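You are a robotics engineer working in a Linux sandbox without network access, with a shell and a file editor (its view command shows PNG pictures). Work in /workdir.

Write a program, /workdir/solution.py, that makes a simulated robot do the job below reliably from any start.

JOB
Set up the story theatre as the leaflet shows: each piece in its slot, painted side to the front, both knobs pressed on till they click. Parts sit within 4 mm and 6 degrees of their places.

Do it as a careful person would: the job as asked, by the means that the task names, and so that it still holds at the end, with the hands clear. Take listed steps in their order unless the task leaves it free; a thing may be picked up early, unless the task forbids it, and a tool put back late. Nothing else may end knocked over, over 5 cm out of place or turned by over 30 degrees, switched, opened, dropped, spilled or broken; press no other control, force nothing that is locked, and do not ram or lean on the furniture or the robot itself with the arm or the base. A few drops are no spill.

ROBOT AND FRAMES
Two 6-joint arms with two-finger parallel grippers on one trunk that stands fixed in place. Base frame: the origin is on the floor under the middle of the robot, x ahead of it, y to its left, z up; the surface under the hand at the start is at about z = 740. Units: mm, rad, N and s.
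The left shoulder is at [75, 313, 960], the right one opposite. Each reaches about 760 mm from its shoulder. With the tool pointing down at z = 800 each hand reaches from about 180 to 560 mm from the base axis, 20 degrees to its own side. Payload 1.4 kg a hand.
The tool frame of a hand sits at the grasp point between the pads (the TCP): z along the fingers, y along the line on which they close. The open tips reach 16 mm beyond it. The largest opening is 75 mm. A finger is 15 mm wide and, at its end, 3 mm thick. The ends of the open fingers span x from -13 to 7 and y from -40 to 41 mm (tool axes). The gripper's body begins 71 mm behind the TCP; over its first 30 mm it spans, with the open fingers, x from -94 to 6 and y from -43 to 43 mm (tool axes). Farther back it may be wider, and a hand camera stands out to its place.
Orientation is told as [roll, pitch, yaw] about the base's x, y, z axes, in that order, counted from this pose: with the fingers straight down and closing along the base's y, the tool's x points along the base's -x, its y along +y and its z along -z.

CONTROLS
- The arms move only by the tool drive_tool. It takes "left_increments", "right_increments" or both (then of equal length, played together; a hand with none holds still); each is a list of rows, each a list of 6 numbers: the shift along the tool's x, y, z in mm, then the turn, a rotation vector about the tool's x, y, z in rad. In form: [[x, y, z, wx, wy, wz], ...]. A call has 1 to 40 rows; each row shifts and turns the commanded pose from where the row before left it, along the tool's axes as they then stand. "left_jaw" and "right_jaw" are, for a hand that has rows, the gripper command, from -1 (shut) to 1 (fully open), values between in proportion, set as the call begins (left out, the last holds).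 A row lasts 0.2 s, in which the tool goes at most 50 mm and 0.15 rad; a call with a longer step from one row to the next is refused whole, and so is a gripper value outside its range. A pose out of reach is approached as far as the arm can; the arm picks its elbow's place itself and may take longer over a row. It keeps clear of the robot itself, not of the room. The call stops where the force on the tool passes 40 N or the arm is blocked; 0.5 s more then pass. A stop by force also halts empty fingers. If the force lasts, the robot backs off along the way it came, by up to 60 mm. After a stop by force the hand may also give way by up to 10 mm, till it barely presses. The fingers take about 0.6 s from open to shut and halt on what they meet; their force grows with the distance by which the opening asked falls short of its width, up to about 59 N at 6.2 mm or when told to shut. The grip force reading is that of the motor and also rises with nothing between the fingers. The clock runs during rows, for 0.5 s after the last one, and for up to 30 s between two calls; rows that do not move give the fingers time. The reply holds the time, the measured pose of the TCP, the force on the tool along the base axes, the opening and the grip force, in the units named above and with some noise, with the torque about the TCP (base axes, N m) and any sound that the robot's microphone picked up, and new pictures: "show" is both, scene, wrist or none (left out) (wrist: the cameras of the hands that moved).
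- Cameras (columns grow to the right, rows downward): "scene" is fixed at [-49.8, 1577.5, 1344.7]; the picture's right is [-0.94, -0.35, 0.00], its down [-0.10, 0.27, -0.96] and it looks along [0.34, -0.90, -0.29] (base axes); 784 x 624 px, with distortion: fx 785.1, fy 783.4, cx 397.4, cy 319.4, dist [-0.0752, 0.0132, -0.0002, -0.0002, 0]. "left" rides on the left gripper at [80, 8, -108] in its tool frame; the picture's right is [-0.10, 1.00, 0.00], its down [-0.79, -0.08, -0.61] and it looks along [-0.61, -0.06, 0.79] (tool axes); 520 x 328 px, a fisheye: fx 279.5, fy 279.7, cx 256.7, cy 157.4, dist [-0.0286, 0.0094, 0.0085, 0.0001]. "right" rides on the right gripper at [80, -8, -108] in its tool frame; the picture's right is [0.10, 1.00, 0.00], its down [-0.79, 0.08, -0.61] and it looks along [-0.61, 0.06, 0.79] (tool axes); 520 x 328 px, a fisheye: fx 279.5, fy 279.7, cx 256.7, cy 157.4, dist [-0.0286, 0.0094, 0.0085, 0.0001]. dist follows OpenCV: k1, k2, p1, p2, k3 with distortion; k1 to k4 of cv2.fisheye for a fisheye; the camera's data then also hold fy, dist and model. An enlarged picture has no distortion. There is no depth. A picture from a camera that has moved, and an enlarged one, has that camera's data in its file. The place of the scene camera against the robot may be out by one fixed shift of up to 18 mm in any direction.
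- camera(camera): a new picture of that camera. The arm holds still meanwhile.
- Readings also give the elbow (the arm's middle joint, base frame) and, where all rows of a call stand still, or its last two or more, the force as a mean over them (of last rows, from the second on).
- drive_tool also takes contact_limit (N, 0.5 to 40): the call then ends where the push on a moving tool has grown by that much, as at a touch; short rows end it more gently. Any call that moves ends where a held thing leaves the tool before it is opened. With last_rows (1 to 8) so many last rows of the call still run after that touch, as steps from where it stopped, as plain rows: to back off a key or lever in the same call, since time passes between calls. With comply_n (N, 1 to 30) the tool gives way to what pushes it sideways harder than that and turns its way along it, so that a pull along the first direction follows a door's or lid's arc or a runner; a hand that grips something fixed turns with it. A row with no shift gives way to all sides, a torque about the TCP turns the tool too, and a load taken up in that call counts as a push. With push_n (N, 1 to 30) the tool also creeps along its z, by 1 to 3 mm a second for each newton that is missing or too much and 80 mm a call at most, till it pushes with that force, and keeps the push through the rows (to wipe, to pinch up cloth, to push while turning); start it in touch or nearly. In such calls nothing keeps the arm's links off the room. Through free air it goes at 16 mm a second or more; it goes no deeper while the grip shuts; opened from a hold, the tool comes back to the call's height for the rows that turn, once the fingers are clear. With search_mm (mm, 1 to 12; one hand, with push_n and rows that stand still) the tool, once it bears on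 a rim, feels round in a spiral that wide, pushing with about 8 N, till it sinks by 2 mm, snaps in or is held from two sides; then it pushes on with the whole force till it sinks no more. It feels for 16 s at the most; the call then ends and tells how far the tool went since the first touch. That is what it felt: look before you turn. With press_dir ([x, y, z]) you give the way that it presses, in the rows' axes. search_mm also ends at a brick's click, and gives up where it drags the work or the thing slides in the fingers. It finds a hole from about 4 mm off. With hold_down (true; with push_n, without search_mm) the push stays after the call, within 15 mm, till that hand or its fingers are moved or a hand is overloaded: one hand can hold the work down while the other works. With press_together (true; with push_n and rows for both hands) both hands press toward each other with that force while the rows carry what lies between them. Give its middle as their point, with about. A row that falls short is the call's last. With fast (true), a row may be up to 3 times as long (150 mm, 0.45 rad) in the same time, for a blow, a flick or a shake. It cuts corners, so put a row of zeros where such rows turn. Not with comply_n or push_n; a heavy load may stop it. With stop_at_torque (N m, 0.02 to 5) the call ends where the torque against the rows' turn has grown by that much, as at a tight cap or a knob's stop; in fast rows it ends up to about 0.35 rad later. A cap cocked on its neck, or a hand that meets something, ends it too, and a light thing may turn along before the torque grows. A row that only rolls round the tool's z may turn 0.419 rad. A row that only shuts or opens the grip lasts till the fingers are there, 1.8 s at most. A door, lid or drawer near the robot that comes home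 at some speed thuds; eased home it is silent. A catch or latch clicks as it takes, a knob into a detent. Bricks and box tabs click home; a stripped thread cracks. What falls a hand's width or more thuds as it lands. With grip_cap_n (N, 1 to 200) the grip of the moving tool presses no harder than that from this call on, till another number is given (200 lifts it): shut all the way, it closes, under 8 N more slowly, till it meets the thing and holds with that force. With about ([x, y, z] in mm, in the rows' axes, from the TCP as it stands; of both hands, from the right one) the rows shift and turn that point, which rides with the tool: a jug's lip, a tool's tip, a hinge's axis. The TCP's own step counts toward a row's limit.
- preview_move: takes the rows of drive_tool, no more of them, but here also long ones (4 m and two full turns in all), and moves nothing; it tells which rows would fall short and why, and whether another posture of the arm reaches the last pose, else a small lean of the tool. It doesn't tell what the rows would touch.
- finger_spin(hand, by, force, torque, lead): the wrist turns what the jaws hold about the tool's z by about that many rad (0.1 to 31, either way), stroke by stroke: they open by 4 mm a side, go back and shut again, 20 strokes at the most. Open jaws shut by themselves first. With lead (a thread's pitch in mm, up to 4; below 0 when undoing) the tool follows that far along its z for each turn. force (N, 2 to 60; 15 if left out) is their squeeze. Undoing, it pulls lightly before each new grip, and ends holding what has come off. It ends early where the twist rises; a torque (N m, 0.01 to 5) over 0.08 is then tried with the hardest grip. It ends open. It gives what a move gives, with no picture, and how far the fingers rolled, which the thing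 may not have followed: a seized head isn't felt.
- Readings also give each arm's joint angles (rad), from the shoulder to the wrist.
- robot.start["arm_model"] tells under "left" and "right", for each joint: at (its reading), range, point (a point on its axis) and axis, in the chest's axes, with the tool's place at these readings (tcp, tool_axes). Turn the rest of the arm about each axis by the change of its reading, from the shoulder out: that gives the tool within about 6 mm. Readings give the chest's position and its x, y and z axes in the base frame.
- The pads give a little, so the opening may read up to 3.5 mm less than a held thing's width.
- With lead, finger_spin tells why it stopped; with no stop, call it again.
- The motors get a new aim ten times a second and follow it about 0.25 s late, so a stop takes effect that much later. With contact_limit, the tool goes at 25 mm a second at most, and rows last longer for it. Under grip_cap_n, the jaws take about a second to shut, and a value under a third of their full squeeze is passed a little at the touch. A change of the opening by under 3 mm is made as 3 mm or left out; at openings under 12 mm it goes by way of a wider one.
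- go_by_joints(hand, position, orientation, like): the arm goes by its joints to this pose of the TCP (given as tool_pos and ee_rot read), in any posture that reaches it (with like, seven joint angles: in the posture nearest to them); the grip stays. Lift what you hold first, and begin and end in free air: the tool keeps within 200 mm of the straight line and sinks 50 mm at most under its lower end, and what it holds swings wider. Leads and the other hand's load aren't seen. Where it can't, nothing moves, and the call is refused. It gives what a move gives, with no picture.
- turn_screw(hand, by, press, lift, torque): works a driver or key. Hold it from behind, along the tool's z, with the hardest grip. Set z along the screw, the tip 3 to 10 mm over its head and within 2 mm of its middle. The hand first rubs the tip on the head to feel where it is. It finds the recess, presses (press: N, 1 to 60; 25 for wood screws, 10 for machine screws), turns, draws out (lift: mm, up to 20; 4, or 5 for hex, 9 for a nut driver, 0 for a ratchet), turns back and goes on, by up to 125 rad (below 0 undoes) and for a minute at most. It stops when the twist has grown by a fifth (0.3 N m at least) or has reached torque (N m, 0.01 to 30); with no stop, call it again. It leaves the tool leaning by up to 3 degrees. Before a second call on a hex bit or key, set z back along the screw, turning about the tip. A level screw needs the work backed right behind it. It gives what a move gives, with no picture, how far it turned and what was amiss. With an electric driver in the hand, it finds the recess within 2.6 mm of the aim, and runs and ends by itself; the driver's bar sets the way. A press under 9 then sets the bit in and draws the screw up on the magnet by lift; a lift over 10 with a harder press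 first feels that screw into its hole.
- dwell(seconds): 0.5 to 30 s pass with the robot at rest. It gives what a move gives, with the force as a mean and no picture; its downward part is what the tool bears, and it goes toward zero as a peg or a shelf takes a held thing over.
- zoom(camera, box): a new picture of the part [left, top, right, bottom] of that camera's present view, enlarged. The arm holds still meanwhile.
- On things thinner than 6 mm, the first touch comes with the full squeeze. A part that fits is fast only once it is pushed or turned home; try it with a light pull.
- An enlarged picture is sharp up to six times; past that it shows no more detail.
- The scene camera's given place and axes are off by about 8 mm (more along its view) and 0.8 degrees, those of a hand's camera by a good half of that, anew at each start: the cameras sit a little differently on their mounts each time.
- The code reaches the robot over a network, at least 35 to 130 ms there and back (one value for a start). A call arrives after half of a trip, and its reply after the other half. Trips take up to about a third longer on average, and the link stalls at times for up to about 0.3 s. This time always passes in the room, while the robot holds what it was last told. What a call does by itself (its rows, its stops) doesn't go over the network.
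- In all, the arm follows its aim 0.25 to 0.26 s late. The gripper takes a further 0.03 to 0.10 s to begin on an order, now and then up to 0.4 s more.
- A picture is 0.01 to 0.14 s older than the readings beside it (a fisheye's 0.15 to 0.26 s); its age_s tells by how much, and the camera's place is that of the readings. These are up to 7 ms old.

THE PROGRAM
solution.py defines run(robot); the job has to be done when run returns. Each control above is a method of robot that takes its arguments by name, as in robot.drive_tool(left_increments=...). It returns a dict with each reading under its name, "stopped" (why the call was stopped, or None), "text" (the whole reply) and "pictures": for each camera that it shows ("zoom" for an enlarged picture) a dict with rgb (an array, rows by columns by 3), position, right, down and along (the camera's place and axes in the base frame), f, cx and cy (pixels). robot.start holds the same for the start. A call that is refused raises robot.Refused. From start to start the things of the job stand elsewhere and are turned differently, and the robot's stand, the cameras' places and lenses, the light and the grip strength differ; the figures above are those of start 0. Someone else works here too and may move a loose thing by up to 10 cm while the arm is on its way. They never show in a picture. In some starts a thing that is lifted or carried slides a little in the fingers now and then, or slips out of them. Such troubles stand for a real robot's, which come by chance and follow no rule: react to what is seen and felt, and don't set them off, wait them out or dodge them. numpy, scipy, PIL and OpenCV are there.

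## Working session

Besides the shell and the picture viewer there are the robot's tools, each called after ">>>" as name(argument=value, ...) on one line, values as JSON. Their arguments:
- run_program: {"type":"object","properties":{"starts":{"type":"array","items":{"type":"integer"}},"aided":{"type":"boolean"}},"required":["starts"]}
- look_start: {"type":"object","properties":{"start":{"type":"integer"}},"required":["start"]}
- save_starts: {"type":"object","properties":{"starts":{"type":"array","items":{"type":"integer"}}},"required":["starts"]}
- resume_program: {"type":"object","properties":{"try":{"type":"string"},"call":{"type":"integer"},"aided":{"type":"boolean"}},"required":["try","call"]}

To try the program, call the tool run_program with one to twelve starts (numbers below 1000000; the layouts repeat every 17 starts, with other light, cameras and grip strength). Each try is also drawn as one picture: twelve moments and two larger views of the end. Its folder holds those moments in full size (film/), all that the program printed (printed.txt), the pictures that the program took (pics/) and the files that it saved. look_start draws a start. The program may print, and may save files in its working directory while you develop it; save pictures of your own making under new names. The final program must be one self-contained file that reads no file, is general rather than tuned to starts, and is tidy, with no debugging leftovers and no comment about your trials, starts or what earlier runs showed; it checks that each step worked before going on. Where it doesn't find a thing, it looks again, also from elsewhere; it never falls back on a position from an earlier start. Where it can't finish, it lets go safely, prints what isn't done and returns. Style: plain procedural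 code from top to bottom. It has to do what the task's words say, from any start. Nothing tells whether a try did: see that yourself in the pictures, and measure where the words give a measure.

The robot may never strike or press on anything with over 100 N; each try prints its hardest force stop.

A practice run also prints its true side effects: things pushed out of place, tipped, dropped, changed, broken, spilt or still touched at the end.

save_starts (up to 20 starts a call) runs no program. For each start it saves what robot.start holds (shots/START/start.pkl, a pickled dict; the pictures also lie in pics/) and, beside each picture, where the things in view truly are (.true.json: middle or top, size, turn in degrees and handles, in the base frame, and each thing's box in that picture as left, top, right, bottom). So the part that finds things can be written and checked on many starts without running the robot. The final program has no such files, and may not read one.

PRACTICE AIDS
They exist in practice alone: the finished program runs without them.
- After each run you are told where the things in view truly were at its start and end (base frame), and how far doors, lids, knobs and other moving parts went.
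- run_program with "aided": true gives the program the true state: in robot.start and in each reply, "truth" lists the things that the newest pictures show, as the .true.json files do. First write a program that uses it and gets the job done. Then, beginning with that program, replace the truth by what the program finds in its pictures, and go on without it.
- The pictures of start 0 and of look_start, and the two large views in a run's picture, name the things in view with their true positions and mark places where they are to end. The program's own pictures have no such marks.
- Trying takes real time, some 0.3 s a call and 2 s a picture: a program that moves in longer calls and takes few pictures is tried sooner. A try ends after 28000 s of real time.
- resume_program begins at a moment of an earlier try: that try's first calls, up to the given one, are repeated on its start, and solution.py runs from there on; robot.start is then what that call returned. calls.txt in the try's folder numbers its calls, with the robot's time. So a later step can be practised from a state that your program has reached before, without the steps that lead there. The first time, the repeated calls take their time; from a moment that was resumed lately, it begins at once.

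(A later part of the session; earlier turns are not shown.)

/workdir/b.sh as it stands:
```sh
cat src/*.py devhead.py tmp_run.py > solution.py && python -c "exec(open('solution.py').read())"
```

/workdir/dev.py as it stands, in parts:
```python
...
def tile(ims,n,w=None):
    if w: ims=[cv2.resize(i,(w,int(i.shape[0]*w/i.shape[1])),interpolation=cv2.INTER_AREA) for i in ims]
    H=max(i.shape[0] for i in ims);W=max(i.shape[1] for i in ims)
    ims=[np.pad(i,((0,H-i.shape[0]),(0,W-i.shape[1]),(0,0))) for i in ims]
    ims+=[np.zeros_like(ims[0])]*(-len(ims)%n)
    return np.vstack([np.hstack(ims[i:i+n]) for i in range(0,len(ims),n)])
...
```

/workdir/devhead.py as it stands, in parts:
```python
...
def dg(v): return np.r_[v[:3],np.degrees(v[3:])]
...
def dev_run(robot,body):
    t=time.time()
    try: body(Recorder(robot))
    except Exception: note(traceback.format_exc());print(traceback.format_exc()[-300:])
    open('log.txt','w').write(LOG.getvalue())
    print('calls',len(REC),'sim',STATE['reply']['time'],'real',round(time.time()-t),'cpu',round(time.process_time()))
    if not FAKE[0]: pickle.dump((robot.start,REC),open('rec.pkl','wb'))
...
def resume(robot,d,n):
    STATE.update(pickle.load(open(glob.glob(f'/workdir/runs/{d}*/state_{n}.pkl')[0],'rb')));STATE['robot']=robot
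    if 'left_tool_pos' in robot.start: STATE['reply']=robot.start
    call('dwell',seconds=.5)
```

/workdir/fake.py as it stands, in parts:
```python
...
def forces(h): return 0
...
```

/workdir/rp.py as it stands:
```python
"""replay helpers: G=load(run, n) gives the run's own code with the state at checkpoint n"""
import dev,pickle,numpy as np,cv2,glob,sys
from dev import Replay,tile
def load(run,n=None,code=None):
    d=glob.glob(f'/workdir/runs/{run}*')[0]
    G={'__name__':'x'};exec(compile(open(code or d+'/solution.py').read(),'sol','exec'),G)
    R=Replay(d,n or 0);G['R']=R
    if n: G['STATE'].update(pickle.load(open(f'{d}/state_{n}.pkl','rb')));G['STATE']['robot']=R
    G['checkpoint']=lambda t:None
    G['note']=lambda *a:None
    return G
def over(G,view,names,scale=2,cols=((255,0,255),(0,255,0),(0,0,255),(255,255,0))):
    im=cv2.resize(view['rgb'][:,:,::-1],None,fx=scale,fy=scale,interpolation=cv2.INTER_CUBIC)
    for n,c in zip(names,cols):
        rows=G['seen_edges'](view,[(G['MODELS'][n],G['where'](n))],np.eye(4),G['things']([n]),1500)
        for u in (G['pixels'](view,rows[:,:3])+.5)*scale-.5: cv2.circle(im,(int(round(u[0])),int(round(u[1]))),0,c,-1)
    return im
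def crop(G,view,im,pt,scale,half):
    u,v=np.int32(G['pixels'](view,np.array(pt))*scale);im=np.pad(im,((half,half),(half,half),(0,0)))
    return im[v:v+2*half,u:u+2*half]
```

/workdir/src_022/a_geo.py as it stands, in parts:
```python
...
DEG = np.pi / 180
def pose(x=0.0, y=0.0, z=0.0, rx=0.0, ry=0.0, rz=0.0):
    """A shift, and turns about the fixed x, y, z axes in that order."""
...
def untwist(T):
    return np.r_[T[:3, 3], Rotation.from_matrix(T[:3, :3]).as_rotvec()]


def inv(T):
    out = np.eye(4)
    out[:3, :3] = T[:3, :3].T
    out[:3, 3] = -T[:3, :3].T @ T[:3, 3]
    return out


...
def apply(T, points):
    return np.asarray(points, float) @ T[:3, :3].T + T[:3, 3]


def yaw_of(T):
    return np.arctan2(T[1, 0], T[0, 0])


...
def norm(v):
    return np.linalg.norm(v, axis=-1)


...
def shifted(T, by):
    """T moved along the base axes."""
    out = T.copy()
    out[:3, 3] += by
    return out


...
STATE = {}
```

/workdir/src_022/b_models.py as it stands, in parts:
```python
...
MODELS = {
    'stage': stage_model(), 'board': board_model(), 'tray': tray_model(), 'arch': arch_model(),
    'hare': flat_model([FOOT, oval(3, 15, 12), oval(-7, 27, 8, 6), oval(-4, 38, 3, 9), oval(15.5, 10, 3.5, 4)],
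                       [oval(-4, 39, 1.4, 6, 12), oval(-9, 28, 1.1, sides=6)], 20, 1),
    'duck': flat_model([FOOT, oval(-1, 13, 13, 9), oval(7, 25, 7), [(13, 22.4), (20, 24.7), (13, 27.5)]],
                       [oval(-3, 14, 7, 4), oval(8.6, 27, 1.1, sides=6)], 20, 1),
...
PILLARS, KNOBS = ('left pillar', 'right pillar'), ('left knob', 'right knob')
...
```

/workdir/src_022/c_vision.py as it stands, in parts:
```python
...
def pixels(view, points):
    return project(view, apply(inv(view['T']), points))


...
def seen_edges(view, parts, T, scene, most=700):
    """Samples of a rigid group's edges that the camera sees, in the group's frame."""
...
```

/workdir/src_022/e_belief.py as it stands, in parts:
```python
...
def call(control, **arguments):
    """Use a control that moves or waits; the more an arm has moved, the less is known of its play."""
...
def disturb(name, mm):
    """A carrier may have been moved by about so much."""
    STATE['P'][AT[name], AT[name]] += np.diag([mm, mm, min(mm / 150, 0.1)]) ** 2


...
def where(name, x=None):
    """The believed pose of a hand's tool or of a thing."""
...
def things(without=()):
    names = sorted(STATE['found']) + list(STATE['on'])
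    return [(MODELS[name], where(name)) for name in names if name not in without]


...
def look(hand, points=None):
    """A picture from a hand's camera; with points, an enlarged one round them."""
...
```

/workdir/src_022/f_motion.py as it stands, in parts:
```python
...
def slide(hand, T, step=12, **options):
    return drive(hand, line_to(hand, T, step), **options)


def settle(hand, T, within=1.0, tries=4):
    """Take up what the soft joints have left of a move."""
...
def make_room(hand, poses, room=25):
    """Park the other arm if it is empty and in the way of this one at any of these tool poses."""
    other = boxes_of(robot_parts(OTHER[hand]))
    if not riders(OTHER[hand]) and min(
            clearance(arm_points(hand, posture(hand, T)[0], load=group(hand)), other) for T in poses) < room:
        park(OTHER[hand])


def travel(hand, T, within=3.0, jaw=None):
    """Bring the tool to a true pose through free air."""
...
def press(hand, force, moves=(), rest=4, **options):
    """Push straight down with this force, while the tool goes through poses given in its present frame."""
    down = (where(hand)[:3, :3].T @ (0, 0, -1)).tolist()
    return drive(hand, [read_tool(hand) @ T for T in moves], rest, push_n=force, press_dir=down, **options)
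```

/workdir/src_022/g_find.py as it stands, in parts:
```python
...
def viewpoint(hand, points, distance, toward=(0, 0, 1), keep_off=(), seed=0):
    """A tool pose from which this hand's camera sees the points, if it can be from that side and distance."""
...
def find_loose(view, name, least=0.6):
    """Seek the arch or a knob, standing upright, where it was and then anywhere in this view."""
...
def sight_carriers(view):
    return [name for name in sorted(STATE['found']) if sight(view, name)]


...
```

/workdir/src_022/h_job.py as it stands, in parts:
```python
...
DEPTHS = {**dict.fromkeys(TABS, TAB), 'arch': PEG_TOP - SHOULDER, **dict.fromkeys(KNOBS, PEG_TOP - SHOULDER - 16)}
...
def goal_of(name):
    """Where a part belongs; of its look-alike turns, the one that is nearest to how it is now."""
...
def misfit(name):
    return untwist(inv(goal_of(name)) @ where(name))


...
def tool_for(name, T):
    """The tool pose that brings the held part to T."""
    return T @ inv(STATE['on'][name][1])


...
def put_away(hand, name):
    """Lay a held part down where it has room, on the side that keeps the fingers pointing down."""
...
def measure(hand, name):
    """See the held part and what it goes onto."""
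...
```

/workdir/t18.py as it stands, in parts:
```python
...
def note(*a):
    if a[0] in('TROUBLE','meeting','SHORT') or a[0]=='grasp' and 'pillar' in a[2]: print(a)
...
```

View /workdir/v/a.png

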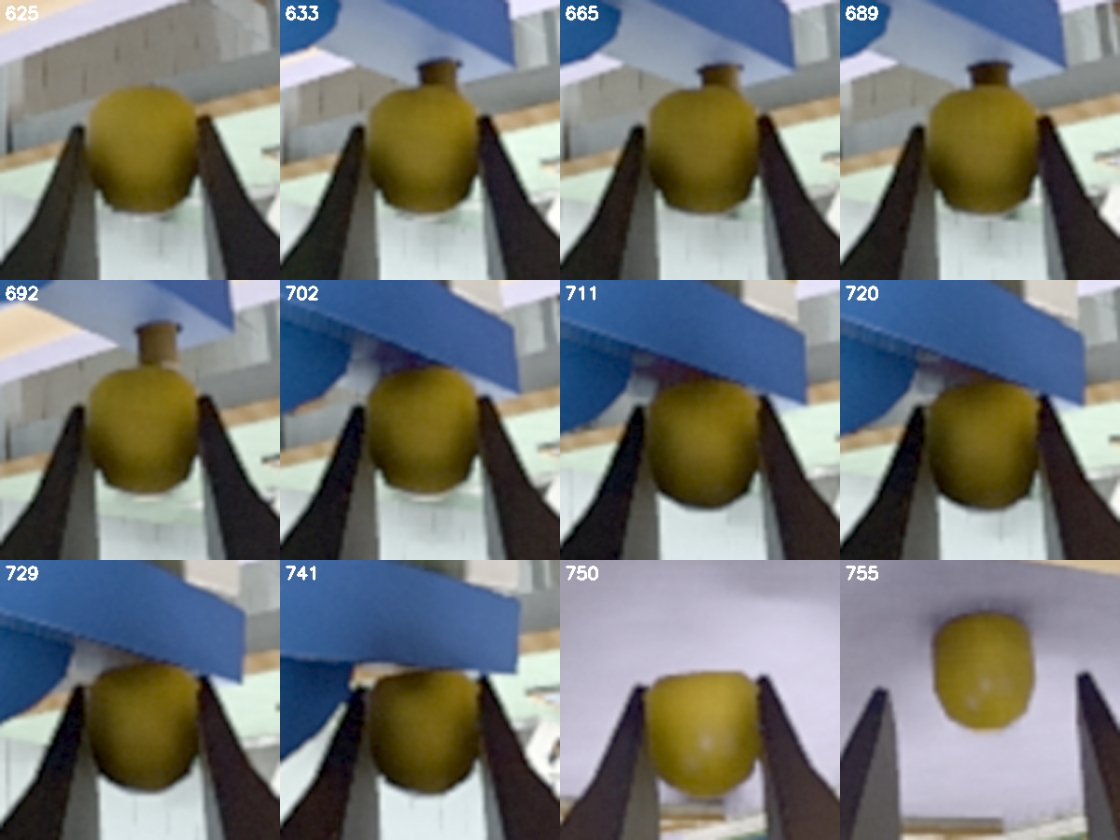

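```bash
cd /workdir && cat > tmp_run.py <<'E'


def body(robot):
    resume(robot,'022_start53',659)
    hand,name='right','right knob'
    def frame():
        goal=goal_of(name);X=tool_for(name,goal)[:3,0]
        way=math.atan2(*(goal[:3,:3].T@X)[1::-1])
        return goal,way
    def tool(off,e,tilt,height):
        goal,way=frame()
        return tool_for(name,goal@pose(rz=way)@pose(off[0]+e,off[1],DEPTHS[name]+height,ry=tilt*DEG)@pose(rz=-way))
    def rel():
        goal,way=frame();return dg(untwist(inv(goal@pose(rz=way))@where(name)@pose(rz=way)))
    for method in ('t+','t-','s'):
        for off in ((0,0),(2,0),(-2,0),(0,1.5),(0,-1.5)):
            slide(hand,shifted(where(hand),(0,0,16-misfit(name)[2])),3)
            s={'t+':1,'t-':-1,'s':0}[method]
            slide(hand,tool(off,3.5*s,20*s,6),4)
            measure(hand,name)
            slide(hand,tool(off,3.5*s,20*s,2.5),2)
            settle(hand,tool(off,3.5*s,20*s,2),0.8,3)
            note('EXP',method,off,'start',rel())
            if method=='s':
                r=press(hand,8,rest=10,search_mm=4)
                note('  searched',rel(),forces(hand),r['stopped'])
            else:
                for _ in range(3):
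                    h=misfit(name)[2];press(hand,1.5,rest=7)
                    note('  down',rel(),forces(hand))
                    if h-.5<misfit(name)[2]<DEPTHS[name]+3: break
                keys=[(3.5*s,20*s),(-6*s,20*s),(-6*s,0),(0,0)]
                for a,b,n in zip(keys,keys[1:],(7,10,5)):
                    a,b=np.array(a),np.array(b)
                    press(hand,1.5,[inv(tool(off,*a,0))@tool(off,*(a+(b-a)*i/n),0) for i in range(1,n+1)],2)
                    note('  key',b,rel(),forces(hand))
                press(hand,4,rest=7)
                note('  pressed',rel(),forces(hand))
            disturb('stage',1)
            print(method,off,round(misfit(name)[2],1),STATE['heard'])
            if 'snap' in STATE['heard']: return


def run(robot):
    dev_run(robot, body)
E
sh b.sh
```

```text
(no output)
```

>>> resume_program(try="022_start53", call=659)

```text
start 53: the program ran to its end; ended at 1646 s after 180 calls; force stops 0; side effects: theatre knob1 is still touched; picture: runs/023_start53/film.png
truly, at the start (base frame, mm): theatre stage middle [533.0, 52.0, 751.0], turned -84.0 degrees; toy sheep middle [337.0, 441.0, 767.0], turned -73.0 degrees; toy duck middle [360.0, 366.0, 766.0], turned -73.0 degrees; toy hare middle [382.0, 294.0, 773.0], turned -73.0 degrees; apple tree middle [402.0, 469.0, 797.0], turned -73.0 degrees; meadow gate middle [427.0, 387.0, 774.0], turned -73.0 degrees; toy barn middle [452.0, 306.0, 788.0], turned -73.0 degrees; meadow backdrop middle [580.0, 434.0, 812.0], turned -73.0 degrees; left stage curtain middle [489.0, 459.0, 810.0], turned -73.0 degrees; right stage curtain middle [518.0, 363.0, 810.0], turned -73.0 degrees; stage arch middle [284.0, -197.0, 760.0], turned 88.0 degrees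; stage pillar middle [563.0, -261.0, 829.0], turned -91.0 degrees; stage pillar middle [562.0, -341.0, 829.0], turned -91.0 degrees; round knob middle [423.0, -260.0, 757.0], turned -91.0 degrees; round knob middle [416.0, -317.0, 757.0], turned 25.0 degrees; scenery board middle [470.0, 401.0, 748.0], turned -73.0 degrees
truly, at the end (base frame, mm): theatre stage middle [332.0, 51.0, 751.0], turned -87.0 degrees; toy sheep middle [314.0, 98.0, 773.0], turned -86.0 degrees; toy duck middle [317.0, 48.0, 772.0], turned -87.0 degrees; toy hare middle [319.0, 2.0, 779.0], turned -87.0 degrees; apple tree middle [350.0, 120.0, 803.0], turned -86.0 degrees; meadow gate middle [354.0, 54.0, 780.0], turned -86.0 degrees; toy barn middle [358.0, -14.0, 794.0], turned -86.0 degrees; meadow backdrop middle [392.0, 54.0, 818.0], turned -87.0 degrees; left stage curtain middle [271.0, 136.0, 816.0], turned -87.0 degrees; right stage curtain middle [282.0, -41.0, 816.0], turned -85.0 degrees; stage arch middle [276.0, 47.0, 907.0], turned 93.0 degrees; stage pillar middle [270.0, 169.0, 831.0], turned 3.0 degrees; stage pillar middle [284.0, -74.0, 831.0], turned 4.0 degrees; round knob middle [278.0, -73.0, 923.0], turned 2.0 degrees; round knob middle [390.0, -178.0, 757.0], turned 54.0 degrees; theatre tray middle [493.0, -265.0, 750.0], turned -91.0 degrees
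t+ (0, 0) 9.8 
t+ (2, 0) 10.9 
t+ (-2, 0) 10.9 
t+ (0, 1.5) 11.3 
t+ (0, -1.5) 11.3 
t- (0, 0) 1.9 
t- (2, 0) 9.2 
t- (-2, 0) 1.7 
t- (0, 1.5) 8.9 
t- (0, -1.5) 1.7 
s (0, 0) 7.7 
s (2, 0) 8.7 
s (-2, 0) 1.8 
s (0, 1.5) 8.7 
s (0, -1.5) 9.5 
calls 180 sim 1645.7 real 840 cpu 5
```

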